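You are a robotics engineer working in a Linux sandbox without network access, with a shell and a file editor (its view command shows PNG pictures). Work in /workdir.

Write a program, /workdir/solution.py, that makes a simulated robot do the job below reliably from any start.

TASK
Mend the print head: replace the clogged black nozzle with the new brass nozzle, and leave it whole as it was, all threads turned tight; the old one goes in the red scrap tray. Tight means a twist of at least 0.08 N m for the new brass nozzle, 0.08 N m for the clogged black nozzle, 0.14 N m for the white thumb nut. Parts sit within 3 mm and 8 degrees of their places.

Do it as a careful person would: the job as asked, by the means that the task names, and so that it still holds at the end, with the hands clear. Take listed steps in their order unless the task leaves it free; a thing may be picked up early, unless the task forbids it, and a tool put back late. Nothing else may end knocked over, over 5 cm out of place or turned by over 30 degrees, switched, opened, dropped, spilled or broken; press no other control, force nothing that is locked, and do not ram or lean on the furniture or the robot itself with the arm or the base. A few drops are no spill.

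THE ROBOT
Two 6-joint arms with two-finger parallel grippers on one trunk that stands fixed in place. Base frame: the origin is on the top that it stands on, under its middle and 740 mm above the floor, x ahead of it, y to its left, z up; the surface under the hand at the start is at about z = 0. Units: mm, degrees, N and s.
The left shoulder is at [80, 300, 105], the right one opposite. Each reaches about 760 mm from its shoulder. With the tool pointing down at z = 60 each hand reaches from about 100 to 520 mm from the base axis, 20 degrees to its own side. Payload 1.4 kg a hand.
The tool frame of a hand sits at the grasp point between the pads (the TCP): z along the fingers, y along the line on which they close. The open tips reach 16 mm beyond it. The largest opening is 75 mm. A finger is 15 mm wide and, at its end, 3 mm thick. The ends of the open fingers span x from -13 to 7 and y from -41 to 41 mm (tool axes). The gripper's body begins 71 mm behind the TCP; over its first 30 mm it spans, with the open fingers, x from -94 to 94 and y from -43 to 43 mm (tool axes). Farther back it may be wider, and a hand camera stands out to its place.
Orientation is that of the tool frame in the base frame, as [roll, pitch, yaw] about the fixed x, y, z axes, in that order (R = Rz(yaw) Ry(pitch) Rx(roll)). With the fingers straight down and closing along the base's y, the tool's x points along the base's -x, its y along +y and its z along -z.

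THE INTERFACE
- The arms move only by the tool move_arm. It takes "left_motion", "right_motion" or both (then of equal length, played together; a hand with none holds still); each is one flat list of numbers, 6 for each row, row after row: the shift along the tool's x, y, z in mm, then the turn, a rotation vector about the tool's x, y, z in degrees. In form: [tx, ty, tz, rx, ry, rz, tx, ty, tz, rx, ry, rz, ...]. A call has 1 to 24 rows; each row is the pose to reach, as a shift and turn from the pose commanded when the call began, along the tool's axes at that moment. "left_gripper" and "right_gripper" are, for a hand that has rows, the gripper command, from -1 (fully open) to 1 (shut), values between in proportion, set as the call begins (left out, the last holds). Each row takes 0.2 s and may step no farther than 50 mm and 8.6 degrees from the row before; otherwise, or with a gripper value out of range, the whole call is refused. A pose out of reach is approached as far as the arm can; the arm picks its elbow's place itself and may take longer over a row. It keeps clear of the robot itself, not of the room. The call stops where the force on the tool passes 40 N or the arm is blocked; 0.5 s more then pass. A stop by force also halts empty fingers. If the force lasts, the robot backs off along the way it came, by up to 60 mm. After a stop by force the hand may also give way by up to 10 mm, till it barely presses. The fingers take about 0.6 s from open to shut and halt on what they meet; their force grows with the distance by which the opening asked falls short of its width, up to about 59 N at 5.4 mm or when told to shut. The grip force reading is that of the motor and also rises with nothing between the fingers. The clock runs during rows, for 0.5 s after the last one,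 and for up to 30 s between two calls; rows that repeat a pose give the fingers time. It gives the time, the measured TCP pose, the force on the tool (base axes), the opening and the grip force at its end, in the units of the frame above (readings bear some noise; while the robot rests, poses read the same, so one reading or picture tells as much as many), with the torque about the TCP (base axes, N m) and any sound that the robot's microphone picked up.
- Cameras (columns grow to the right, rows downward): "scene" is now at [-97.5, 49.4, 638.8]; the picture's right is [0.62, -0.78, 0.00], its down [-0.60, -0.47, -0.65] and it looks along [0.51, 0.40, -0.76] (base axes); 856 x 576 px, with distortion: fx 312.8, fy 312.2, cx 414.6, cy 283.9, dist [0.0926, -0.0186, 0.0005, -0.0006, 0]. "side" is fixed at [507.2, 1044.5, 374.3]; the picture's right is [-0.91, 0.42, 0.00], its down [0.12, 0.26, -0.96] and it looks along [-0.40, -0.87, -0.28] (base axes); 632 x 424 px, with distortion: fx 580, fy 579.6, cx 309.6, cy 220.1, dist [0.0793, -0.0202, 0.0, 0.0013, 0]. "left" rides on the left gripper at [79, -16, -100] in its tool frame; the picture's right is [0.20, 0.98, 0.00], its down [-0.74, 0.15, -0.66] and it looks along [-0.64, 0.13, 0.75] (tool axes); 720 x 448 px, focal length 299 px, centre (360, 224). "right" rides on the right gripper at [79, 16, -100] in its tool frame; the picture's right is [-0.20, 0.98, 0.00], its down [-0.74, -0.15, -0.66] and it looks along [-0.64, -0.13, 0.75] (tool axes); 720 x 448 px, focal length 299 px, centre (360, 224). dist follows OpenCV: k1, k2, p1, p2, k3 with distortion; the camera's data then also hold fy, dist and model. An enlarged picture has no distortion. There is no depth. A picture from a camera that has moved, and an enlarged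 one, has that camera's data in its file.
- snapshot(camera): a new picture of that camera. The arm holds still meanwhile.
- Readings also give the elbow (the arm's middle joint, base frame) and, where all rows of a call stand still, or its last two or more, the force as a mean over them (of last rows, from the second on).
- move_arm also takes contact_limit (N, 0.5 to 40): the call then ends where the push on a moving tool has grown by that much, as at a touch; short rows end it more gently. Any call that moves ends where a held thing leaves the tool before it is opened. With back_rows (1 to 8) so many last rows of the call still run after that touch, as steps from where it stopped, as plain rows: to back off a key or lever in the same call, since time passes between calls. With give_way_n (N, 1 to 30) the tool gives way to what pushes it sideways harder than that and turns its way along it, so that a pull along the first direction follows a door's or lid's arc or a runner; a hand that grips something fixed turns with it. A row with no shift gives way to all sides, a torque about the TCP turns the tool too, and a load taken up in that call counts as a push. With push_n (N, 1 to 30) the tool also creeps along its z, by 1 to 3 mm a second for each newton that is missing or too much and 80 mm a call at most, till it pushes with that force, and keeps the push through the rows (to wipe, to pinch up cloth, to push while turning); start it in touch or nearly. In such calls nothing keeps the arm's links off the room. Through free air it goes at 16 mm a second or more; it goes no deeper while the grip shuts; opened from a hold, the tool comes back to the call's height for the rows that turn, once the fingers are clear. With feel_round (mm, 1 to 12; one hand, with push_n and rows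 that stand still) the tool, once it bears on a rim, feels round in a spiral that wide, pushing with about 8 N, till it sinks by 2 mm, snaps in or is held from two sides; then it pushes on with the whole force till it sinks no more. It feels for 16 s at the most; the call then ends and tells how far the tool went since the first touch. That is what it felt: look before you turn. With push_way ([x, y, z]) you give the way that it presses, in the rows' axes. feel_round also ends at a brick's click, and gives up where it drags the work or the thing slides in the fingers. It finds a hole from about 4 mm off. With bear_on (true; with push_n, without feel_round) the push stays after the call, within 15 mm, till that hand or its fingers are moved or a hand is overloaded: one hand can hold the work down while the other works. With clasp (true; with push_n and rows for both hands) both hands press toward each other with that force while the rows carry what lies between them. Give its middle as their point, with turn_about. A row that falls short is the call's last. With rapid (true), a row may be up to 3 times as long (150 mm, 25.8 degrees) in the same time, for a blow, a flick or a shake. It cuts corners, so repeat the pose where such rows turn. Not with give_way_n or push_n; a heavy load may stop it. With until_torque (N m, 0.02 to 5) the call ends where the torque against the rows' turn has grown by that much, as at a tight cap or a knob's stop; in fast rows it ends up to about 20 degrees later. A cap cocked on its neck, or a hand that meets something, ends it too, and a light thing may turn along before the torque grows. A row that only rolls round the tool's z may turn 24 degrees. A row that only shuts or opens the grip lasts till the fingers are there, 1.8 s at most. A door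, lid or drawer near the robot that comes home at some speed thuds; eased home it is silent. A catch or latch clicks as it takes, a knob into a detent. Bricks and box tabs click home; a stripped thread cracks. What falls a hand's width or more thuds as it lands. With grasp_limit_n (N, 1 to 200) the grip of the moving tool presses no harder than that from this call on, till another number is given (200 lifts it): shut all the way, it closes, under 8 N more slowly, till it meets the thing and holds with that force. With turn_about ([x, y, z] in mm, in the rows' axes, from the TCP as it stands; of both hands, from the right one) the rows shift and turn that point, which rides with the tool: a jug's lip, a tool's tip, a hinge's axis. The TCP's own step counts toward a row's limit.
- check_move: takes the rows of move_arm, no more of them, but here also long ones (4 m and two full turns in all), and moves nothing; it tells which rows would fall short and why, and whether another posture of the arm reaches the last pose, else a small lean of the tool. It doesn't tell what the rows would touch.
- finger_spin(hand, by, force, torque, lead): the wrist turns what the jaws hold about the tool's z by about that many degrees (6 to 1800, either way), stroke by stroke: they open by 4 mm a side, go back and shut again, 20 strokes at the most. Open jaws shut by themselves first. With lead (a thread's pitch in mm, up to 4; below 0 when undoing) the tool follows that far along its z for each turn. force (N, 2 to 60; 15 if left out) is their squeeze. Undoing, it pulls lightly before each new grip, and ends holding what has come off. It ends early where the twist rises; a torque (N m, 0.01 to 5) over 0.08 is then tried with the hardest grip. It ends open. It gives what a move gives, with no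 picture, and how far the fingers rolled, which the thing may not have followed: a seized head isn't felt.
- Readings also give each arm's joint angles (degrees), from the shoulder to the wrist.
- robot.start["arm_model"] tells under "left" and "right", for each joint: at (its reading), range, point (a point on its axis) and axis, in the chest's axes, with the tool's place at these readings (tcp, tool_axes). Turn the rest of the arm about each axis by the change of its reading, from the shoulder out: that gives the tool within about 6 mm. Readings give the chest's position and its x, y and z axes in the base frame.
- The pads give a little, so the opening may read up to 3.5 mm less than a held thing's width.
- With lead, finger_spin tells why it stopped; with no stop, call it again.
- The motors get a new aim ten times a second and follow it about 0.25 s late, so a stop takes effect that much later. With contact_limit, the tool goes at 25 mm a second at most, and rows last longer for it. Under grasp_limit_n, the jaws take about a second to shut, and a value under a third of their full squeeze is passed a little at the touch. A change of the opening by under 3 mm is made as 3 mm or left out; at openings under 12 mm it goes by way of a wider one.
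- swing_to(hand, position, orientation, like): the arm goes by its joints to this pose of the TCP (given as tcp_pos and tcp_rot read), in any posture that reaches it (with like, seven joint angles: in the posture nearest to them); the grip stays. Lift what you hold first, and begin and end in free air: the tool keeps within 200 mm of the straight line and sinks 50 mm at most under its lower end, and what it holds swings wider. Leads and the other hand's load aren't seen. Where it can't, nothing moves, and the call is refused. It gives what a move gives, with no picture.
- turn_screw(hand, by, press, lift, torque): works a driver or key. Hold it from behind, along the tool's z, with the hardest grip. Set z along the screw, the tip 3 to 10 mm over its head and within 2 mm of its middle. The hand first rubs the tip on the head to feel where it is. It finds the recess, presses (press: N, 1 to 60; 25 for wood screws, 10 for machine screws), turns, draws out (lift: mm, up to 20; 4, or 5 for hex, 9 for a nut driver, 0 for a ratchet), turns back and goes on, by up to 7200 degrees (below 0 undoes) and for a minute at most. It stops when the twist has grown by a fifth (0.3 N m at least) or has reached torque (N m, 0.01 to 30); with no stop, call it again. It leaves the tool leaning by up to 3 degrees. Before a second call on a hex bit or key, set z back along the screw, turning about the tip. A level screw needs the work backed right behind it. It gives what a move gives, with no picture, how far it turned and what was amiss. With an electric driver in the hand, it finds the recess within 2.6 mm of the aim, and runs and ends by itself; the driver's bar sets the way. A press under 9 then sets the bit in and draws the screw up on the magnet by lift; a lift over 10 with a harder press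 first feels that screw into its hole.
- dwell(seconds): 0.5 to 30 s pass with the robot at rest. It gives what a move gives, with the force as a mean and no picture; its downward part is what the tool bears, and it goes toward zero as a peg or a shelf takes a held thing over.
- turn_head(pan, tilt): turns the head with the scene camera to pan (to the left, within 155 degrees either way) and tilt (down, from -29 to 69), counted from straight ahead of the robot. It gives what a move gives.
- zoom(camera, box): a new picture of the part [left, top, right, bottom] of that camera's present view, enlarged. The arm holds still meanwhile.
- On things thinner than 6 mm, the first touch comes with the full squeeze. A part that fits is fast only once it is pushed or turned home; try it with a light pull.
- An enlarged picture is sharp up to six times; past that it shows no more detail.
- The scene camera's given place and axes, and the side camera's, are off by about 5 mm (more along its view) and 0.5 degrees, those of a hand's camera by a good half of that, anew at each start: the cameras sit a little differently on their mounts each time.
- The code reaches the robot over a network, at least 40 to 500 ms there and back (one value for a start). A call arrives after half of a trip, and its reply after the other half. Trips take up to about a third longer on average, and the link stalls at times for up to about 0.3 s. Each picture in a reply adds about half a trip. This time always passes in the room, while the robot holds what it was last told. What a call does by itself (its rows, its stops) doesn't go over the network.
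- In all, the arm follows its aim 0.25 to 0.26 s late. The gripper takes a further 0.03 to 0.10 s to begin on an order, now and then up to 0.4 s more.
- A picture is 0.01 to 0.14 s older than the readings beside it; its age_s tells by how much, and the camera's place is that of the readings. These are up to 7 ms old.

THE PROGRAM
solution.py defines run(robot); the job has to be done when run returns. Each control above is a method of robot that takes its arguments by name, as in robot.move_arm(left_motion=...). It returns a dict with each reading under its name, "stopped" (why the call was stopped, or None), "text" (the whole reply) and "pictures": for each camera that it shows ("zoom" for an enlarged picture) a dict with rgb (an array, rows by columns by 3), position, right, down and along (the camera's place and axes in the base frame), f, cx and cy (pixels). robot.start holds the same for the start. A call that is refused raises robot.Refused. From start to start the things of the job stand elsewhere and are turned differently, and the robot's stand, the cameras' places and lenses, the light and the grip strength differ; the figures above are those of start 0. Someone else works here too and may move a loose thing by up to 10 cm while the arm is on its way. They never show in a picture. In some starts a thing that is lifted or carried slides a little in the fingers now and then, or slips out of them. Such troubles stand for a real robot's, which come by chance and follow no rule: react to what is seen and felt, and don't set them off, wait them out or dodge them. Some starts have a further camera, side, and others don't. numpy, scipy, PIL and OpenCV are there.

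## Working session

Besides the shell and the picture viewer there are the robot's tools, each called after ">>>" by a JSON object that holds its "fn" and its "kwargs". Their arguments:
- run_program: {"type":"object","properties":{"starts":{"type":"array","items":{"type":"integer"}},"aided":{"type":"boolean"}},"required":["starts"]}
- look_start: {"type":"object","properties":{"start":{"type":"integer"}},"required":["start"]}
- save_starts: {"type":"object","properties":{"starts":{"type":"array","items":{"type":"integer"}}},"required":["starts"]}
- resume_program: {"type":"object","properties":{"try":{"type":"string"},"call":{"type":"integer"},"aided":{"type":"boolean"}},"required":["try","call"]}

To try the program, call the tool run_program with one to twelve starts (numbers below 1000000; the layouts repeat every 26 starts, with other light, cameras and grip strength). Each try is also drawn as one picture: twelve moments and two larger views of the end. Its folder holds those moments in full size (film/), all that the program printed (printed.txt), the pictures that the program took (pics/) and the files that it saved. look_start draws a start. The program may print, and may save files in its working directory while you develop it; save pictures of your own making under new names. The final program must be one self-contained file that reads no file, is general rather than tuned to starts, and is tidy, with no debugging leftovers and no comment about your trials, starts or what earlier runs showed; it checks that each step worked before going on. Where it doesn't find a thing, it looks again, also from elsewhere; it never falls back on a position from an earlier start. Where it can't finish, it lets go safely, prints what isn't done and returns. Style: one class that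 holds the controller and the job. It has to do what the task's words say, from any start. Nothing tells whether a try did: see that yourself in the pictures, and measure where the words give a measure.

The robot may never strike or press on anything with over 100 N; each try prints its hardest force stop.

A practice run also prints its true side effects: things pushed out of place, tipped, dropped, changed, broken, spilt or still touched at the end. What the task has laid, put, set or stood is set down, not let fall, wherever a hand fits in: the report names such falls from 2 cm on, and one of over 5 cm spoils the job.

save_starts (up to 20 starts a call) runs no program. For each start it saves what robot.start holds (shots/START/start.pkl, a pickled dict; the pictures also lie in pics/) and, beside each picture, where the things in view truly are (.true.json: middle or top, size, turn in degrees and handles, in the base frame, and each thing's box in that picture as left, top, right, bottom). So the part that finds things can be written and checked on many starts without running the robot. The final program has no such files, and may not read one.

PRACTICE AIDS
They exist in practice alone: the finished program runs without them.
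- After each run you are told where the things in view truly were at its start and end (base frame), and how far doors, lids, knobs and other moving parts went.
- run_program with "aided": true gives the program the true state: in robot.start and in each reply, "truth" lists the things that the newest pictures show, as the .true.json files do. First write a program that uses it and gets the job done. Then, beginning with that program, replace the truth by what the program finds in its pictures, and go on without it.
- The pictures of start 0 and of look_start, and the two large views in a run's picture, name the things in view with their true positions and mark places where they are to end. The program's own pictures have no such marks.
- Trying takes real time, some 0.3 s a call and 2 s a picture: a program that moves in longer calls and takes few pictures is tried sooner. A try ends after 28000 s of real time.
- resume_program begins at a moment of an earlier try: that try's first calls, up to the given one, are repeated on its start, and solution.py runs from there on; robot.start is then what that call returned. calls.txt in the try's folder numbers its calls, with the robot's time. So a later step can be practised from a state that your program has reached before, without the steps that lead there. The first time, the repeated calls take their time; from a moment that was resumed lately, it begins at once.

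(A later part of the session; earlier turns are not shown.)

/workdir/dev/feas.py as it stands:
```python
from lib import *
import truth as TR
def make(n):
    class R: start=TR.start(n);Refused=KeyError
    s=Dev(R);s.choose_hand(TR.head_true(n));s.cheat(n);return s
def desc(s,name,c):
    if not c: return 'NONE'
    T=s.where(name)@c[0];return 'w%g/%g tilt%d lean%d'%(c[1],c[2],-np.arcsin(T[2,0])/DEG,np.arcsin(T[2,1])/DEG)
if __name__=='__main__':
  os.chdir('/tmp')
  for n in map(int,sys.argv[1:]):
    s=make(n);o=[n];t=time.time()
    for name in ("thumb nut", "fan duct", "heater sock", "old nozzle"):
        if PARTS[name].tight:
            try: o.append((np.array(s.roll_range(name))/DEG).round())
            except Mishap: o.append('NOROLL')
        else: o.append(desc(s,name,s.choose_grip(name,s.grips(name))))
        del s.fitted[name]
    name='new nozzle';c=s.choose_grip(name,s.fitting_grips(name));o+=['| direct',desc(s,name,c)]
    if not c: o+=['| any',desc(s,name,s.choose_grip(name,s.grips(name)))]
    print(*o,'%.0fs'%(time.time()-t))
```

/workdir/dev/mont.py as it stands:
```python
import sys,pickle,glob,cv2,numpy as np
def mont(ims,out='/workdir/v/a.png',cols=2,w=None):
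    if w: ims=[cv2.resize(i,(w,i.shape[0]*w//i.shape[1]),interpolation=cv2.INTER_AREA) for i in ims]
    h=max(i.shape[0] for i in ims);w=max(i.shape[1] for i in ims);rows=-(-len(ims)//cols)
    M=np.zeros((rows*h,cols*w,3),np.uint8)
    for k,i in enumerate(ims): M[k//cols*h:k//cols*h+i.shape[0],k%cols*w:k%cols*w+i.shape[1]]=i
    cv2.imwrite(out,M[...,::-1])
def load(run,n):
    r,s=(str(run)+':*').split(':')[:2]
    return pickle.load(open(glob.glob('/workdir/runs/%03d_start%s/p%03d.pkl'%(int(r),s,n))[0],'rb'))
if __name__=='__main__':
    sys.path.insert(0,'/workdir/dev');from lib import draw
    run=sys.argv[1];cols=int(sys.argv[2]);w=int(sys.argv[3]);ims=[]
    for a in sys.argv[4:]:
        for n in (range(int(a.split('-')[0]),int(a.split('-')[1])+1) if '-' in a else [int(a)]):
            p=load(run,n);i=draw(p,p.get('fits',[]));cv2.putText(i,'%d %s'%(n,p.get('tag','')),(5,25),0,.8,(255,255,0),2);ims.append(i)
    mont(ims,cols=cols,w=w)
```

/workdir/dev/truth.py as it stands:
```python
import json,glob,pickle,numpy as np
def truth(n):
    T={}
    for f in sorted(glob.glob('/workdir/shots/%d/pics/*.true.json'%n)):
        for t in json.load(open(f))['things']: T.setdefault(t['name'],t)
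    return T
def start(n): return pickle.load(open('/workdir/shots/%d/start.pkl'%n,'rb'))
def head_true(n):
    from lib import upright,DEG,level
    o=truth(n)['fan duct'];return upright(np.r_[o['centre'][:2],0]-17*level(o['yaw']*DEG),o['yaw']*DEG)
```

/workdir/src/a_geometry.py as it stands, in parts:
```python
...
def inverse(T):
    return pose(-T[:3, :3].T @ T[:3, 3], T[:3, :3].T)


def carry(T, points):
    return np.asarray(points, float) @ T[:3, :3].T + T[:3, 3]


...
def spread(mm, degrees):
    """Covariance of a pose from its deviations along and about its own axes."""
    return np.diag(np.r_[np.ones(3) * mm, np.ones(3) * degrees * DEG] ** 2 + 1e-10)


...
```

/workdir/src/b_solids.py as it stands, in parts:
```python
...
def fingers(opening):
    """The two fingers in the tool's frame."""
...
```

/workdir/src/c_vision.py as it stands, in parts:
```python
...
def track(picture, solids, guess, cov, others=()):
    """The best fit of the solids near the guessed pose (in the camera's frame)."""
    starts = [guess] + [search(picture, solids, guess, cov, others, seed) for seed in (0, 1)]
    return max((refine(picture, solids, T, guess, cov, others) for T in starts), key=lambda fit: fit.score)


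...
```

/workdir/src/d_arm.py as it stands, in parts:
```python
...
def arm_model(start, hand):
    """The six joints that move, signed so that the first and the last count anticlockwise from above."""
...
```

View /workdir/v/a.png

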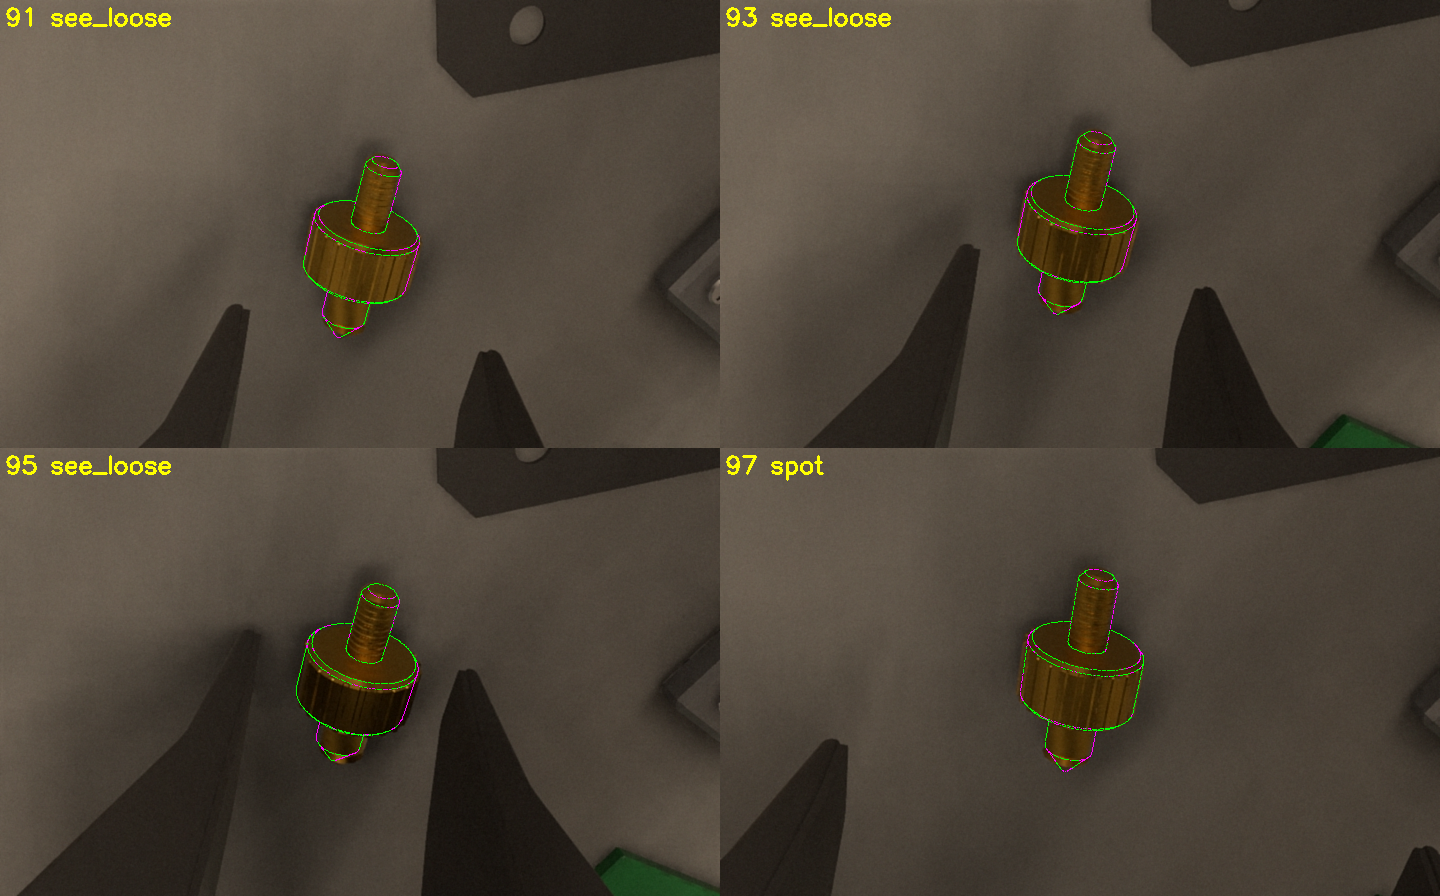

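```bash
cd /workdir && ls runs/035_start117/film runs/035_start117/pics | head -40; grep -n "" runs/035_start117/calls.txt | sed -n '240,248p' | cut -c1-600; grep "^#24[246]" runs/035_start117/log.txt
```

```text
runs/035_start117/film:
00_0s.png
01_18s.png
02_46s.png
03_69s.png
04_105s.png
05_131s.png
06_189s.png
07_236s.png
08_333s.png
09_411s.png
10_534s.png
11_593s.png

runs/035_start117/pics:
000_left.json
000_left.png
000_right.json
000_right.png
000_scene.json
000_scene.png
000_side.json
000_side.png
001_scene.json
001_scene.png
002_zoom.json
002_zoom.png
003_scene.json
003_scene.png
005_zoom.json
005_zoom.png
008_zoom.json
008_zoom.png
010_zoom.json
010_zoom.png
016_zoom.json
016_zoom.png
017_left.json
017_left.png
018_zoom.json
240:240 421.4 s move_arm
241:241 421.5 s zoom
242:242 424.7 s move_arm
243:243 424.8 s zoom
244:244 426.6 s move_arm
245:245 426.6 s zoom
246:246 428.7 s move_arm
247:247 428.8 s zoom
248:248 431.5 s move_arm
#242 425s/440 move_arm 10r {'contact_limit': 12} -> p [ 114.4 -103.5   23.3] z [-7.3 12.8] j6 23 F [ 2.9  2.4 -0.1] Tz 0.0 w 31.5 0.1 stopped in row 10 (left hand): the force on the tool changed by as much as was asked; the commanded pose now lies on the row's line, as far along as the tool got
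#244 427s/442 move_arm 2r {'contact_limit': 12} -> p [ 114.1 -103.5   23.2] z [-7.6 12.7] j6 23 F [2.1 2.1 0.8] Tz 0.02 w 31.5 0.1 stopped in row 2 (left hand): the force on the tool changed by as much as was asked; the commanded pose now lies on the row's line, as far along as the tool got
#246 429s/444 move_arm 3r {'contact_limit': 12} -> p [ 114.1 -103.6   22.9] z [-7.3 12.7] j6 23 F [2.2 2.9 2.8] Tz 0.03 w 31.5 0.0 stopped in row 3 (left hand): the force on the tool changed by as much as was asked; the commanded pose now lies on the row's line, as far along as the tool got
```

View /workdir/runs/035_start117/film.png

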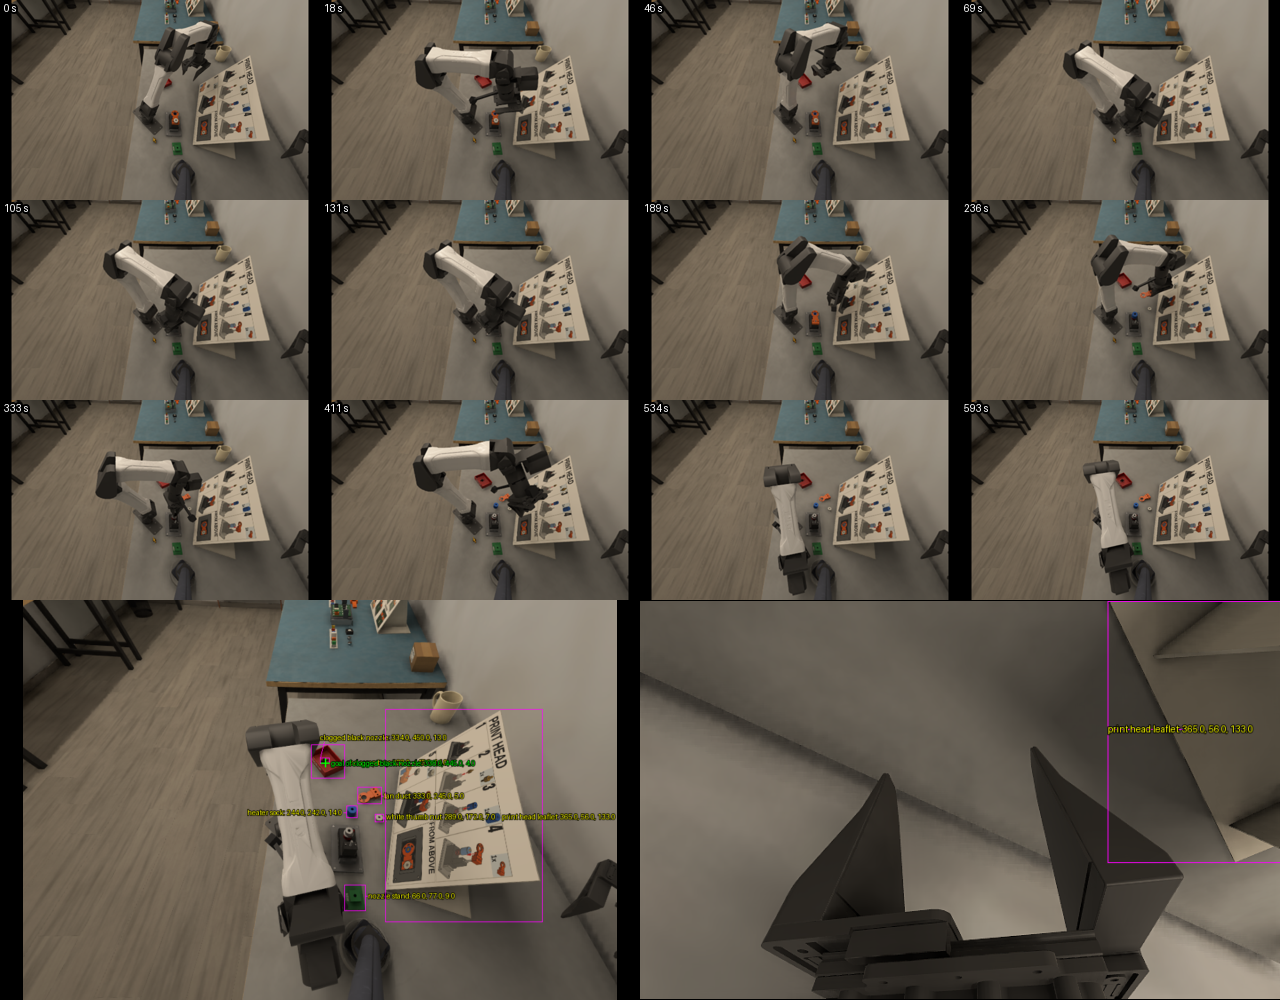

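```bash
cd /workdir && python3 - <<'E'
import cv2
a=cv2.imread('runs/035_start117/film/10_534s.png');print(a.shape)
h,w=a.shape[:2]
c=a[int(h*.45):,int(w*.25):int(w*.7)]
c=cv2.resize(c,None,fx=3,fy=3,interpolation=cv2.INTER_CUBIC)
c=(255*(c/255.)**0.6).astype('uint8')
cv2.imwrite('v/a.png',c)
E
cat dev/t23.py; cat runs/035_start117/printed.txt
```

```text
(400, 640, 3)
from feas import *
os.chdir('/tmp')
n=int(sys.argv[1]);s=make(n);s.fitted.clear();name='new nozzle'
print({k:(T[:3,3].round(),round(heading(T[:3,2 if 'nozz' in k else 0])/DEG)) for k,T in s.loose.items()})
obs={k:(SHAPES[k],T) for k,T in s.loose.items() if k!=name};obs['head']=(s.head_solids(),s.head())
for i,t in enumerate(TRUNK): obs['T%d'%i]=([t],np.eye(4))
out=[]
for cost,g,w in s.grips(name):
    T=s.where(name)@g;q=posture(s.arm,T)
    if s.leeway(q)<3: continue
    B=robot_balls(s.arm,q,w+8,s.mount()[:3,3]);B=np.delete(B,[len(B)-14,len(B)-13],0);r={}
    for k,(so,P) in obs.items():
        L=carry(inverse(P),B[:,:3]);G=np.min([(L@x.fence[:,:3].T+x.fence[:,3]).max(1)-B[:,3] for x in so],0);r[k]=(G.min().round(),int(G.argmin()))
    r['tab']=((B[:,2]-B[:,3]).min().round(),0)
    out.append((min(v[0] for v in r.values()),desc(s,name,(g,w,w+8)),T[:3,0].round(1),sorted(r.items(),key=lambda a:a[1])[:2]))
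for o in sorted(out,key=lambda o:-o[0])[:14]: print(*o)
print(len(B))
Try 1 to install the new nozzle: the fingers do not get round the new nozzle.
Try 2 to install the new nozzle: the fingers do not get round the new nozzle.
Try 3 to install the new nozzle: the fingers do not get round the new nozzle.
Try 4 to install the new nozzle: the fingers do not get round the new nozzle.
Try 5 to install the new nozzle: the fingers do not get round the new nozzle.
Try 6 to install the new nozzle: the fingers do not get round the new nozzle.
Try 7 to install the new nozzle: the fingers do not get round the new nozzle.
Try 8 to install the new nozzle: the fingers do not get round the new nozzle.
Not done: install the new nozzle, install the heater sock, install the fan duct, install the thumb nut.
```

View /workdir/v/a.png

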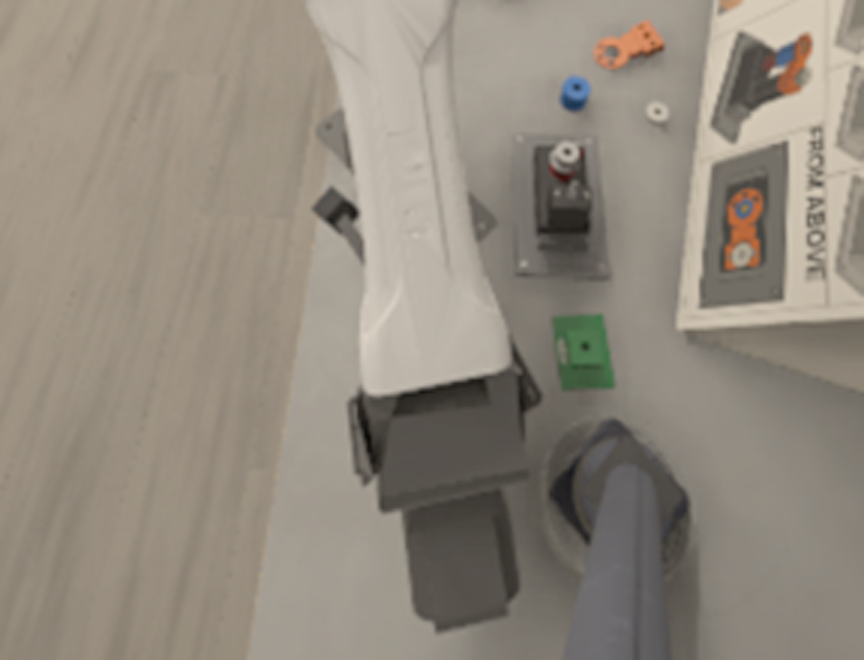

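```bash
cd /workdir && cat > dev/t28.py <<'E'
import sys;sys.path.insert(0,'/workdir/dev')
from lib import *
from mont import load
for n in (91,92,93,95,97,100,103,110):
    p=load('35:117',n)
    if not p['fits']: continue
    f=p['fits'][0];T=p['eye']@f.pose
    others=[(fingers(p['width']),inverse(p['eye'])@p['tool'])]
    g=track(p,NEW_NOZZLE,f.pose,spread(6,[4,4,0.01]),others)
    G=p['eye']@g.pose
    tips=carry(p['tool'],[(x,y*(p['width']/2+1),14.3) for x in (-5.8,5.2) for y in (-1,1)])
    print(n,p['tag'],'fit',T[:3,3].round(1),round(f.score,2),'free',G[:3,3].round(1),round(g.score,2),'axis',G[:3,2].round(2),'tips z',tips[:,2].round(1),'q',(p['q']/DEG).round())
E
python3 dev/t28.py; python3 - <<'E'
import sys;sys.path.insert(0,'/workdir/dev')
from lib import *
import truth as TR
a=arm_model(TR.start(13),'left');print(a.limits/DEG)
E
```

```text
91 see_loose fit [  1.8 173.5   9.1] 0.49 free [  1.6 174.    9.8] 0.52 axis [-0.3  -0.95  0.04] tips z [41.3 50.1 41.4 50.3] q [-130.  -12.  131.   66.  107.   26.]
92 see_loose fit [  1.7 173.5   9.1] 0.53 free [  1.5 174.3  10.2] 0.56 axis [-0.29 -0.96  0.05] tips z [25.2 34.1 25.4 34.2] q [-128.  -12.  135.   61.  107.   23.]
93 see_loose fit [  1.8 173.9   9.1] 0.53 free [  1.8 173.9   9.2] 0.54 axis [-0.29 -0.95  0.04] tips z [24.7 33.4 24.7 33.4] q [-128.  -12.  135.   60.  107.   23.]
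95 see_loose fit [  1.7 174.    9.1] 0.54 free [  1.7 174.9  10.8] 0.58 axis [-0.3  -0.95  0.05] tips z [ 5.8 14.3  5.9 14.4] q [-127.  -10.  138.   55.  107.   22.]
97 spot fit [  2.1 173.8   8.7] 0.76 free [  2.  174.3   9.6] 0.53 axis [-0.29 -0.96  0.04] tips z [37.2 57.1 37.2 57.1] q [-127.  -13.  131.   65.  107.   22.]
100 see_loose fit [  1.9 175.    9.2] 0.53 free [  1.9 175.3   9.6] 0.54 axis [-0.31 -0.95  0.03] tips z [24.7 33.5 24.7 33.6] q [-129.  -12.  135.   60.  107.   24.]
103 see_loose fit [  2.6 175.7   9.2] 0.55 free [  2.2 176.5  10. ] 0.59 axis [-0.29 -0.95  0.05] tips z [ 5.  13.6  5.2 13.7] q [-128.  -11.  139.   55.  107.   21.]
110 see_loose fit [  3.4 177.1   9.1] 0.53 free [  3.3 177.2   9.5] 0.53 axis [-0.3  -0.95  0.02] tips z [ 5.8 14.7  7.7 16.6] q [-124.   -1.  132.   60.  104.   22.]
[[-173.  -88.    2.  -88.    2. -118.]
 [ 148.  118.  175.   88.  178.  118.]]
```

```bash
cd /workdir && dev/lg 035_start115 | awk '/>> install fan/{c++} c>=1' | head -70 | cut -c1-200; python3 dev/mont.py 35:115 2 720 155 156 157 158
```

```text
>> install fan duct
CHECKPOINT install_342 call 342
>> fetch fan duct
>> pick_up fan duct
#343 615s/609 1r {'gripper': -0.28} -> p [-0.2 1.2 131.6] z [0.5 0.5] j6 -14 F [-0.1 4.7 -3.7] Tz -0.07 w 48.0 0.0
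#344 619s/611 17r -> p [-63 160.8 62.3] z [8.5 10.1] j6 -6 F [0.4 -1.3 1.8] Tz 0.02 w 48.0 0.0
 pic 151 see_loose score 0.78 n 911 surprise [-0.3 0.7 -2 0 0.6 -0.2]
#346 622s/613 7r -> p [-62.9 164.4 42.8] z [8.5 10.3] j6 -7 F [0.2 0.1 1.9] Tz -0.02 w 48.0 0.1
 pic 152 see_loose score 0.77 n 965 surprise [-1 -2.2 -0.9 0 0.5 -0.3]
#348 625s/616 7r -> p [-60.2 162.6 42.9] z [8.6 10.2] j6 -6 F [-0.2 1.3 3.3] Tz -0.08 w 48.0 0.1
 pic 153 see_loose score 0.77 n 921 surprise [-0.3 -0.1 -0.3 0.1 0.3 0.1]
#350 628s/618 10r {'contact_limit': 12} -> p [-60.6 162.5 18.6] z [8.6 10.2] j6 -6 F [-1 0.4 4 ] Tz -0.05 w 48.0 0.1
 pic 154 see_loose score 0.73 n 926 surprise [-1 0.2 -0.4 0.3 -0.1 0.1]
#352 630s/621 1r {'grasp_limit_n': 30.0, 'gripper': 1.0} -> p [-60.3 163.5 18.5] z [8.6 10.2] j6 -6 F [0.1 0.2 2.7] Tz -0.01 w 33.5 29.2
#353 632s/624 9r -> p [-59.2 165.3 59.2] z [8.8 10.4] j6 -7 F [0.1 -0.3 -3.6] Tz -0.03 w 33.5 29.4
 pic 155 see_held score 0.70 n 606 moved [-0.3 0.2 -0.7 -0.1 0.3 0.6] rel [-100.5 165.3 -39.9 5.7 -12.4]
>> put_on fan duct
CHECKPOINT put_on_354 call 354
#355 636s/629 17r -> p [-16.9 77.5 116.7] z [2.8 2.6] j6 -10 F [1.1 -1 -0.4] Tz 0.04 w 0.0 15.4 stopped in row 7 (left hand): the held thing left the tool; the commanded pose is now the measured one
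!! install Mishap('the fan duct slipped out of the fingers')
>> recover fan duct
#356 638s/630 6r -> p [-15.6 78.6 140.6] z [3.2 2.8] j6 -10 F [-2 2.4 -2.7] Tz -0.03 w 0.0 15.1
#357 640s/631 1r {'gripper': -1.0} -> p [-16.1 78.4 140.7] z [3 2.7] j6 -10 F [-1 0.1 0.3] Tz 0.05 w 74.9 0.0
>> locate fan duct
>> spot fan duct
 pic 156 spot score 0.24 n 709 at [-21 100 7.9]
 pic 157 spot score 0.16 n 757 at [-33.4 97 7.8]
 pic 158 spot score 0.15 n 311 at [-131.3 241.1 10 ]
>> look_at 140.0
#362 648s/642 9r -> p [-57 59.8 139.1] z [22.2 5.8] j6 -25 F [1.3 -2.6 2.3] Tz 0.05 w 74.9 0.1
>> spot fan duct
 pic 159 spot score 0.22 n 764 at [-11.6 102.6 8.8]
 pic 160 spot score 0.18 n 653 at [-32.1 95.5 7.5]
>> look_at 140.0 3.79
#367 658s/653 23r -> p [-3.1 63.2 139.6] z [0.3 0.2] j6 78 F [-2.7 3.8 -3.6] Tz -0.05 w 74.9 0.3
>> spot fan duct
 pic 161 spot score 0.23 n 657 at [-35.2 100.9 8.4]
 pic 162 spot score 0.17 n 717 at [-44 96.8 8.4]
>> look_at 140.0 0.65
#371 668s/663 24r -> p [-57.9 65.2 140.2] z [0 0.3] j6 -23 F [2.5 -3.2 2.1] Tz 0.06 w 74.9 0.0
#372 672s/665 16r -> p [-32.2 92 139.7] z [-0.3 0.2] j6 -90 F [2.4 -3.1 3.5] Tz 0.06 w 74.9 0.0
>> spot fan duct
 pic 163 spot score 0.19 n 746 at [-67.6 72.3 8 ]
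 pic 164 spot score 0.21 n 591 at [-32.7 92.5 8.2]
>> look_at 140.0 2.22
#376 682s/675 24r -> p [-26.1 59.7 140.2] z [0.3 0.2] j6 18 F [-3.7 2.8 -2.1] Tz -0.06 w 74.9 0.1
#377 683s/675 2r -> p [-23.1 59.6 140.5] z [0.4 0.3] j6 23 F [-3.4 4.3 -3.1] Tz -0.06 w 74.9 0.0
>> spot fan duct
 pic 165 spot score 0.22 n 809 at [-27.3 103.4 7.8]
 pic 166 spot score 0.14 n 812 at [-35.5 97.8 7.7]
 pic 167 spot score 0.13 n 196 at [-169.8 261 11.5]
>> look_at 140.0
#382 696s/691 24r -> p [-88.7 -146.9 139.3] z [10.4 6 ] j6 62 F [0 -0.6 2.8] Tz -0.04 w 74.9 0.0
>> spot fan duct
 pic 168 spot score 0.36 n 426 at [-49.6 72.4 9.5]
 pic 169 spot score 0.35 n 345 at [-35.8 100.9 8.3]
>> look_at 140.0
#386 706s/702 24r -> p [65.9 -25.4 145.1] z [11 -5.8] j6 -34 F [-0.5 0.9 2.9] Tz 0.07 w 74.9 0.1
#387 707s/702 1r -> p [68.1 -21.4 139.4] z [10.2 -6.2] j6 -36 F [-1.6 2.3 0 ] Tz 0.03 w 74.9 0.0
>> spot fan duct
>> look_at 140.0
#389 710s/704 9r -> p [69.4 128.7 140.2] z [10.4 -5.9] j6 -62 F [-4.7 4.7 -3.4] Tz 0.05 w 74.9 0.1
>> spot fan duct
>> look_at 140.0
#391 713s/707 9r -> p [-78.3 113 139 ] z [-0.1 0 ] j6 -72 F [2.1 -4.7 1.7] Tz 0.04 w 74.9 0.1
>> spot fan duct
 pic 170 spot score 0.25 n 805 at [-29 98.7 7.8]
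 pic 171 spot score 0.21 n 648 at [-36.3 91.7 7.7]
>> look_at 140.0
#395 721s/716 11r -> p [-245.7 96.9 139.7] z [-12.6 7.5] j6 -103 F [0.8 -1.3 2.2] Tz 0.02 w 74.9 0.1
```

View /workdir/v/a.png

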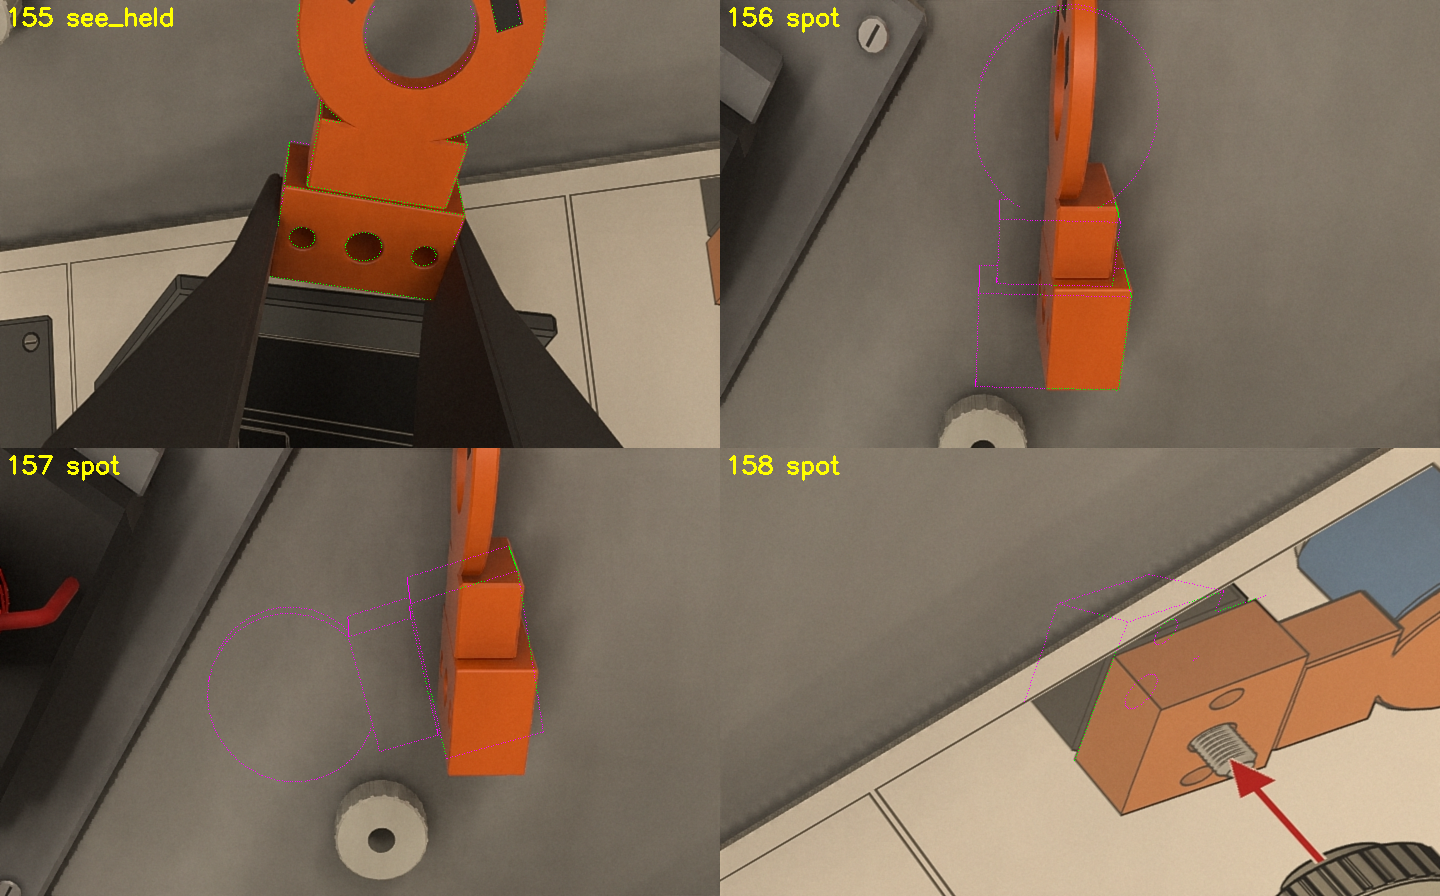

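```bash
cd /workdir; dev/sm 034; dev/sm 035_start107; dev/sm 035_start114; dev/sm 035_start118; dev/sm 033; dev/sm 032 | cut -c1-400
```

```text
034_start105 . . . L L L | rem:thun x10 | rem:fand | rem:heas <pop> | rem:oldn x5 L | ins:newn LAY put x6 | ins:heas [STOP#342  the held thing left the tool; the commanded pose ] put 
   !!#384 'the heater sock does not go on'
   | ins:heas put <snap> | ins:fand put | ins:thun put x11
   min fingers 0.58@3 head 0.59@257 fitted 0.61@270 held 0.35@151 loose 0.53@91 
034_start106 . . . L L . L . | rem:thun x10 | rem:fand | rem:heas <pop> | rem:oldn x5 L | ins:newn LAY put x6 | ins:heas 
   !!#339 'the fingers did not shut on the heater sock'
   L | ins:heas put <snap> | ins:fand put | ins:thun put x11
   min fingers 0.54@1 head 0.57@82 fitted 0.60@83 held 0.37@149 loose 0.51@95 
034_start108 . . . L . L L . | rem:thun x10 | rem:fand | rem:heas <pop> | rem:oldn x5 L . . . . . . . . . . . . . . . . | ins:newn put x6 | ins:heas put <snap> | ins:fand put | ins:thun put x11
   min fingers 0.64@1 head 0.59@17 fitted 0.60@168 held 0.38@198 loose 0.54@149 
034_start124 . . . L L . L . | rem:thun x10 | rem:fand | rem:heas <pop> | rem:oldn x5 L | ins:newn put x5 
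   !!#309 'the fingers did not shut on the new nozzle'
   . | ins:newn x2 | ins:heas [STOP#352  the held thing left the tool; the commanded pose ] put <snap> | ins:fand put | ins:thun put x11
   min fingers 0.61@1 head 0.60@248 fitted 0.62@88 held 0.37@162 loose 0.57@98 
034_start128 . . . L . L . L . | rem:thun x11 | rem:fand | rem:heas <pop> | rem:oldn x5 L | ins:newn put x6 | ins:heas put <snap> | ins:fand put | ins:thun put x12
   min fingers 0.56@1 head 0.55@245 fitted 0.56@118 held 0.38@149 loose 0.50@100 
035_start107 . . . L L L | rem:thun x9 | rem:fand | rem:heas <pop> | rem:oldn x5 L | ins:newn put x6 | ins:heas [STOP#294  the held thing left the tool; the commanded pose ] 
   !!#294 'the heater sock slipped out of the fingers'
   L | ins:heas [STOP#312  the held thing left the tool; the commanded pose ] put <snap> | ins:fand put | ins:thun put x11
   min fingers 0.66@1 head 0.62@150 fitted 0.61@106 held 0.36@131 loose 0.59@82 
035_start114 . . . L L L | rem:thun x9 | rem:fand | rem:heas <pop> | rem:oldn x5 L . | ins:newn put x6 | ins:heas put <snap> | ins:fand put | ins:thun 
   !!#385 'the thumb nut is no longer where it was'
   L . | ins:thun put 
   !!#430 'the fingers do not get round the thumb nut'
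   . | ins:thun put 
   !!#491 'the thumb nut does not go on'
   LAY | ins:thun put x10
   min fingers 0.65@1 head 0.63@124 fitted 0.57@113 held 0.32@132 loose 0.06@196 
035_start118 . . . L L L | rem:thun x10 | rem:fand | rem:heas <pop> | rem:oldn x5 L | ins:newn put x6 | ins:heas put <snap> | ins:fand put | ins:thun put x12
   min fingers 0.54@2 head 0.57@110 fitted 0.57@111 held 0.39@135 loose 0.56@92 
033_start9 . . . L L L . . . . . | rem:thun x9 | rem:fand | rem:heas <pop> | rem:oldn x5 L | ins:newn LAY put x25 | ins:heas put <snap> | ins:fand put | ins:thun put x29
   min fingers 0.66@1 head 0.56@253 fitted 0.61@109 held 0.36@179 loose 0.57@84 
033_start19 . . . L L . . L . | rem:thun x9 | rem:fand | rem:heas <pop> | rem:oldn x5 L . | ins:newn LAY put x25 | ins:heas 
   !!#506 'the heater sock is no longer where it was'
   L | ins:heas put <snap> | ins:fand put | ins:thun put x30
   min fingers 0.54@1 head 0.52@296 fitted 0.62@118 held 0.41@185 loose 0.01@175 
032_start2 [STOP#8  the arm was blocked (upper arm on something outsi] [STOP#24  the force on the tool passed its limit at 63 N (t]
   min 
032_start5
   min 
```

```bash
cd /workdir && dev/lg 035_start114 | awk '/>> install thumb/{c++} c>=1' | head -120 | cut -c1-150
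```

```text
>> install thumb nut
CHECKPOINT install_378 call 378
>> fetch thumb nut
>> pick_up thumb nut
#379 700s/752 1r {'gripper': 0.04} -> p [42.3 2.6 123.9] z [0.7 0.3] j6 -59 F [-1.2 3.2 -3.1] Tz -0.03 w 35.7 0.0
#380 706s/756 24r -> p [97 73.7 165.5] z [10.9 16.4] j6 40 F [-2.7 1.9 -3 ] Tz -0.02 w 35.7 0.1
#381 709s/758 12r -> p [39.9 105.2 61.9] z [-0.3 0.4] j6 76 F [0 -0.2 2.9] Tz -0.05 w 35.7 0.0
 pic 194 see_loose score 0.78 n 742 surprise [1.3 -2.6 0.2 -0.5 0.3 0 ]
#383 712s/760 7r -> p [38.4 101.8 43.7] z [-0.3 0.2] j6 76 F [0.7 0.4 2.1] Tz 0.03 w 35.7 0.1
 pic 195 see_loose score 0.73 n 747 surprise [1.5 0.7 0 -0.3 0.1 0 ]
#385 715s/763 7r -> p [40.4 100.8 42.8] z [-0.3 -0.2] j6 76 F [0.3 1 2 ] Tz -0.02 w 35.7 0.1
 pic 196 see_loose score 0.06 n 550 surprise [-20.7 -6.2 0.8 0.2 0.7 0.4]
!! install Mishap('the thumb nut is no longer where it was')
>> recover thumb nut
#387 718s/765 6r -> p [40 102.6 64.2] z [-0.3 0.2] j6 76 F [0.5 0.4 -4.2] Tz 0.04 w 35.7 0.1
#388 719s/766 1r {'gripper': -1.0} -> p [40.6 101.7 65.2] z [-0.4 0.4] j6 76 F [4 -3.4 0.9] Tz 0.01 w 74.9 0.1
>> locate thumb nut
>> spot thumb nut
 pic 197 spot score 0.40 n 748 at [9.9 39.3 20.4]
 pic 198 spot score 0.03 n 885 at [37.4 102.4 11.2]
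 pic 199 spot score 0.35 n 1035 at [-19.4 78.7 39.3]
 pic 200 spot score 0.00 n 0 at [-540.9 444.6 8.4]
 pic 201 spot score 0.00 n 0 at [-25.9 249.1 8.2]
>> look_at 140.0
#395 728s/778 8r -> p [124 100 139.5] z [-0.1 0.2] j6 94 F [-1.9 5.5 -3.6] Tz -0.07 w 74.9 0.0
>> spot thumb nut
 pic 202 spot score 0.92 n 818 at [-20.5 178.4 7.6]
>> install thumb nut
CHECKPOINT install_397 call 397
>> fetch thumb nut
>> pick_up thumb nut
#398 733s/783 1r {'gripper': 0.04} -> p [123.5 98.9 139 ] z [-0.2 -0.1] j6 94 F [0.4 -1.1 0.1] Tz -0.02 w 35.7 0.0
#399 739s/786 24r -> p [9.1 139 81 ] z [-0.4 -0.3] j6 -38 F [-3 2.4 0.5] Tz 0.04 w 35.7 0.1
#400 742s/788 10r -> p [-20.3 179.2 61.7] z [-0.3 -0.1] j6 -80 F [-2 3 -0.3] Tz 0.04 w 35.7 0.1
 pic 203 see_loose score 0.74 n 746 surprise [-3 2 0.6 -0.6 0.2 0 ]
#402 745s/790 7r -> p [-18.7 177.7 43.2] z [-0.1 0 ] j6 -80 F [0.1 0.1 2.5] Tz 0.02 w 35.7 0.1
 pic 204 see_loose score 0.72 n 782 surprise [-1.4 -0.6 -0.2 -0.5 0.2 0 ]
#404 747s/792 7r -> p [-16.5 177.6 42.7] z [-0.1 0 ] j6 -80 F [-0.2 1.2 1.9] Tz -0.04 w 35.7 0.1
 pic 205 see_loose score 0.72 n 782 surprise [-0.6 -0.8 0.1 -0.6 0.1 0 ]
#406 751s/795 10r {'contact_limit': 12} -> p [-16.9 177.2 19.3] z [-0.2 0 ] j6 -80 F [-0.9 0.2 2.9] Tz -0.03 w 35.7 0.0
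 pic 206 see_loose score 0.69 n 789 surprise [-0.1 0.3 -0.4 -0.3 0 0 ]
#408 752s/797 1r {'contact_limit': 12} -> p [-16.1 177.7 18.1] z [-0.2 0 ] j6 -80 F [-0.3 0.4 3.3] Tz -0.01 w 35.7 0.1
 pic 207 see_loose score 0.66 n 816 surprise [-0.3 -0.7 -0.1 -0.1 -0.2 0 ]
#410 754s/799 1r {'grasp_limit_n': 30.0, 'gripper': 1.0} -> p [-15.8 177.3 16.8] z [0 -0.1] j6 -80 F [-0.6 1.6 2.5] Tz -0.08 w 20.9 26.4
#411 757s/801 9r -> p [-15.6 179.7 58.7] z [0.1 0.5] j6 -80 F [0.3 1 -2.9] Tz -0.03 w 20.9 26.6
 pic 208 see_held score 0.64 n 592 moved [-0.3 -0.4 -0.3 0 1.6 0 ] rel [-58.2 179 -56.6 2.3 0.7]
>> put_on thumb nut
CHECKPOINT put_on_412 call 412
#413 762s/806 16r -> p [42.2 0.2 136.5] z [-0.9 -1 ] j6 -17 F [1.4 -2 3.3] Tz -0.05 w 20.9 26.8
 pic 209 see_head score 0.69 n 545 surprise [0.9 0.4 -0.7 0.2 -0.3 -0.1]
 pic 210 see_held score 0.70 n 617 moved [1.1 -0.1 1.5 0.1 0.8 0 ] rel [-1.3 -0.9 23.2 -1.3 -0.5]
#415 765s/810 7r -> p [45 1.4 126.8] z [-0.3 -0.5] j6 -17 F [1 -1.6 2.4] Tz -0.04 w 20.9 26.4
 pic 211 see_head score 0.69 n 531 surprise [0.7 0.3 -0.1 0.1 -0.2 0 ]
 pic 212 see_held score 0.73 n 619 moved [1.1 -0.2 1.5 0 0.9 0 ] rel [1.1 0.3 13.4 -0.1 0.1]
#417 768s/814 7r -> p [43 0.8 124.9] z [-0.1 -0.5] j6 -17 F [0.4 -2.2 2 ] Tz -0.03 w 20.9 26.6
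 pic 213 see_head score 0.69 n 520 surprise [0.2 0.1 -0.1 0 -0.1 -0.1]
 pic 214 see_held score 0.76 n 618 moved [1.1 -0.1 1.5 0.1 0.8 0 ] rel [-0.2 -0.4 11.5 0.2 -0.2]
#419 772s/818 7r {'contact_limit': 13} -> p [42.9 0.2 121.1] z [-0.2 -0.2] j6 -17 F [0.9 3.9 1.1] Tz -0.01 w 20.9 26.3 stopped in row 7 (left hand): t
 pic 215 see_head score 0.69 n 523 surprise [0.5 0 0.1 0 -0.1 0 ]
 pic 216 see_held score 0.78 n 606 moved [0.3 -0.2 1.3 0 0.8 0 ] rel [0.1 -0.2 7.3 0.1 0.2]
#421 774s/822 1r {'gripper': 0.18} -> p [42.7 0.2 121 ] z [-0.1 -0.2] j6 -17 F [0.7 -2.3 0.3] Tz 0.0 w 31.2 0.1
#422 776s/823 5r -> p [43.8 2.6 143.1] z [0.2 0.5] j6 -17 F [-1.4 3.3 -4.2] Tz -0.01 w 31.2 0.1
 pic 217 see_head score 0.69 n 538 surprise [-0.5 -0.4 -0.1 -0.1 0 0 ]
 pic 218 see_fitted score 0.81 n 738 at [42 0 113.5]
>> tighten thumb nut
CHECKPOINT tighten_423 call 423
#424 778s/824 1r {'gripper': 0.07} -> p [44 2.2 143 ] z [0.1 0.2] j6 -17 F [-0.2 3.4 -3.8] Tz -0.03 w 35.0 0.0
#425 784s/827 24r -> p [49.4 -11.7 153.1] z [0.1 0.5] j6 80 F [1.3 -3.5 2.3] Tz -0.04 w 35.0 0.0
#426 785s/828 5r -> p [45.7 -0.1 146.9] z [0.6 -0.2] j6 105 F [0.9 -2.1 1.9] Tz -0.06 w 35.0 0.1
 pic 219 see_head score 0.70 n 458 surprise [-0.4 -1.4 -0.7 -0.3 0.1 0.1]
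 pic 220 see_fitted score 0.70 n 738 at [42.1 0.2 113.6]
#428 788s/831 7r -> p [44.9 -0.4 149.5] z [0.5 0.2] j6 105 F [1.7 -2.1 2.9] Tz -0.05 w 35.0 0.0
 pic 221 see_head score 0.70 n 454 surprise [-0.6 -0.2 -0.2 -0.1 0.1 0 ]
 pic 222 see_fitted score 0.72 n 738 at [42.2 0.1 113.8]
#430 792s/834 11r {'contact_limit': 12} -> p [45.9 -3.5 122.2] z [0.5 -0.7] j6 105 F [2.7 -1.2 2.2] Tz -0.05 w 35.0 0.1
 pic 223 see_head score 0.67 n 459 surprise [-0.5 -0.5 -0.3 -0.1 0.1 0.1]
 pic 224 see_fitted score 0.66 n 741 at [42 0 113.4]
!! install Mishap('the fingers do not get round the thumb nut')
>> recover thumb nut
#432 794s/836 5r -> p [45.9 -0.1 143 ] z [0.6 0.2] j6 105 F [-0.7 1.9 -3.7] Tz -0.02 w 35.0 0.1
#433 796s/837 1r {'gripper': -0.6} -> p [46 -0.4 143.5] z [0.7 -0.1] j6 105 F [-0.8 1.5 -3.9] Tz 0.0 w 60.0 0.0
>> look_at 150.0
#434 797s/838 5r -> p [53.1 8.2 149.6] z [13.5 4 ] j6 98 F [1 -1.5 2.5] Tz 0.04 w 60.0 0.0
 pic 225 see_head score 0.72 n 461 surprise [0.5 -0.3 -0.1 -0.1 -0.1 0.1]
 pic 226 see_fitted score 0.72 n 728 at [42.3 0.2 114.2]
>> install thumb nut
CHECKPOINT install_435 call 435
>> fetch thumb nut
>> pick_up thumb nut
#436 800s/841 1r {'gripper': 0.04} -> p [53.9 9.1 148.7] z [13.9 4.1] j6 98 F [-1.3 1.4 -1.6] Tz 0.11 w 36.1 0.1
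#437 806s/844 24r -> p [54.2 -9.2 162.4] z [7.3 1.3] j6 6 F [-0.5 3.3 -4.3] Tz 0.08 w 36.1 0.0
#438 808s/844 5r -> p [43.7 1 149 ] z [0.4 0.1] j6 -9 F [0.7 0.9 2.4] Tz 0.07 w 36.1 0.1
 pic 227 see_head score 0.68 n 598 surprise [-0.1 1.8 0.2 0.3 -0.1 -0.2]
 pic 228 see_fitted score 0.81 n 738 at [42.1 -0.1 113.6]
#440 811s/847 7r -> p [41.9 1.3 148.5] z [0.2 -0.1] j6 -10 F [1.1 -1.8 2.4] Tz 0.01 w 36.1 0.1
 pic 229 see_head score 0.69 n 574 surprise [-0.2 0.2 0.1 0.1 0 0 ]
 pic 230 see_fitted score 0.81 n 765 at [42 -0.1 113.7]
#442 814s/850 11r {'contact_limit': 12} -> p [42.1 1.2 122.2] z [0.1 -0.2] j6 -10 F [0.6 -2.9 2.8] Tz -0.01 w 36.1 0.1
 pic 231 see_head score 0.70 n 583 surprise [-0.1 0.7 0.2 0.1 0 0.1]
 pic 232 see_fitted score 0.78 n 778 at [42.1 -0.1 113.7]
#444 816s/852 1r {'contact_limit': 12} -> p [42.6 0.8 122.1] z [0.2 -0.3] j6 -10 F [0.8 -0.3 -2.6] Tz 0.03 w 36.1 0.1
 pic 233 see_head score 0.70 n 583 surprise [0.6 0 -0.1 0 -0.1 0 ]
 pic 234 see_fitted score 0.76 n 778 at [42.1 0 113.4]
#446 818s/855 1r {'grasp_limit_n': 30.0, 'gripper': 1.0} -> p [42.2 0.8 122.3] z [0.2 -0.3] j6 -10 F [-0.7 0.4 0.4] Tz 0.0 w 20.9 27.0
#447 820s/856 5r -> p [43.1 4.2 144.1] z [0.3 0.5] j6 -10 F [-1.9 3.4 -4.2] Tz 0.02 w 20.9 26.9
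 pic 235 see_held score 0.68 n 589 moved [0.4 0.2 -0.4 -0.1 -1 0 ] rel [0 3.7 28.9 0.8 -1.4]
>> put_on thumb nut
CHECKPOINT put_on_448 call 448
#449 823s/860 4r -> p [42.2 0.6 136.8] z [-0.6 -1 ] j6 -17 F [0.5 -0.2 2.6] Tz 0.07 w 20.9 27.4
 pic 236 see_head score 0.68 n 529 surprise [-0.1 0.6 0.2 0.1 0 -0.1]
 pic 237 see_held score 0.75 n 613 moved [-0.6 0.1 1 0.3 -0.5 0 ] rel [-1.2 -0.7 22.3 -0.1 0.7]
#451 826s/864 7r -> p [43 2.8 126.6] z [-0.4 -0.5] j6 -18 F [0.6 -2.7 2.6] Tz -0.03 w 20.9 26.8
 pic 238 see_head score 0.69 n 521 surprise [0.1 0.3 0 0.1 0 0 ]
 pic 239 see_held score 0.71 n 612 moved [-0.6 0.1 0.9 0.3 -0.6 0 ] rel [-0.3 2 11.9 0.3 0.2]
#453 830s/868 7r -> p [42.8 1.1 126.7] z [-0.5 -1 ] j6 -18 F [0.1 -2.3 2.7] Tz -0.06 w 20.9 26.8
 pic 240 see_head score 0.68 n 525 surprise [0.4 0 0 0 -0.1 0 ]
 pic 241 see_held score 0.74 n 613 moved [-0.6 0.1 1 0.2 -0.6 0 ] rel [-0.6 0.3 12 -0.1 0.4]
#455 833s/873 7r -> p [42.5 0.7 126.2] z [-0.2 -0.4] j6 -17 F [2.1 -1.9 3.2] Tz -0.04 w 20.9 26.8
 pic 242 see_head score 0.69 n 522 surprise [0.7 -0.3 -0.1 0 -0.1 0 ]
 pic 243 see_held score 0.75 n 614 moved [-0.7 0.1 1.1 0.3 -0.6 0 ] rel [-1.2 -0.1 11.7 0.4 0 ]
```

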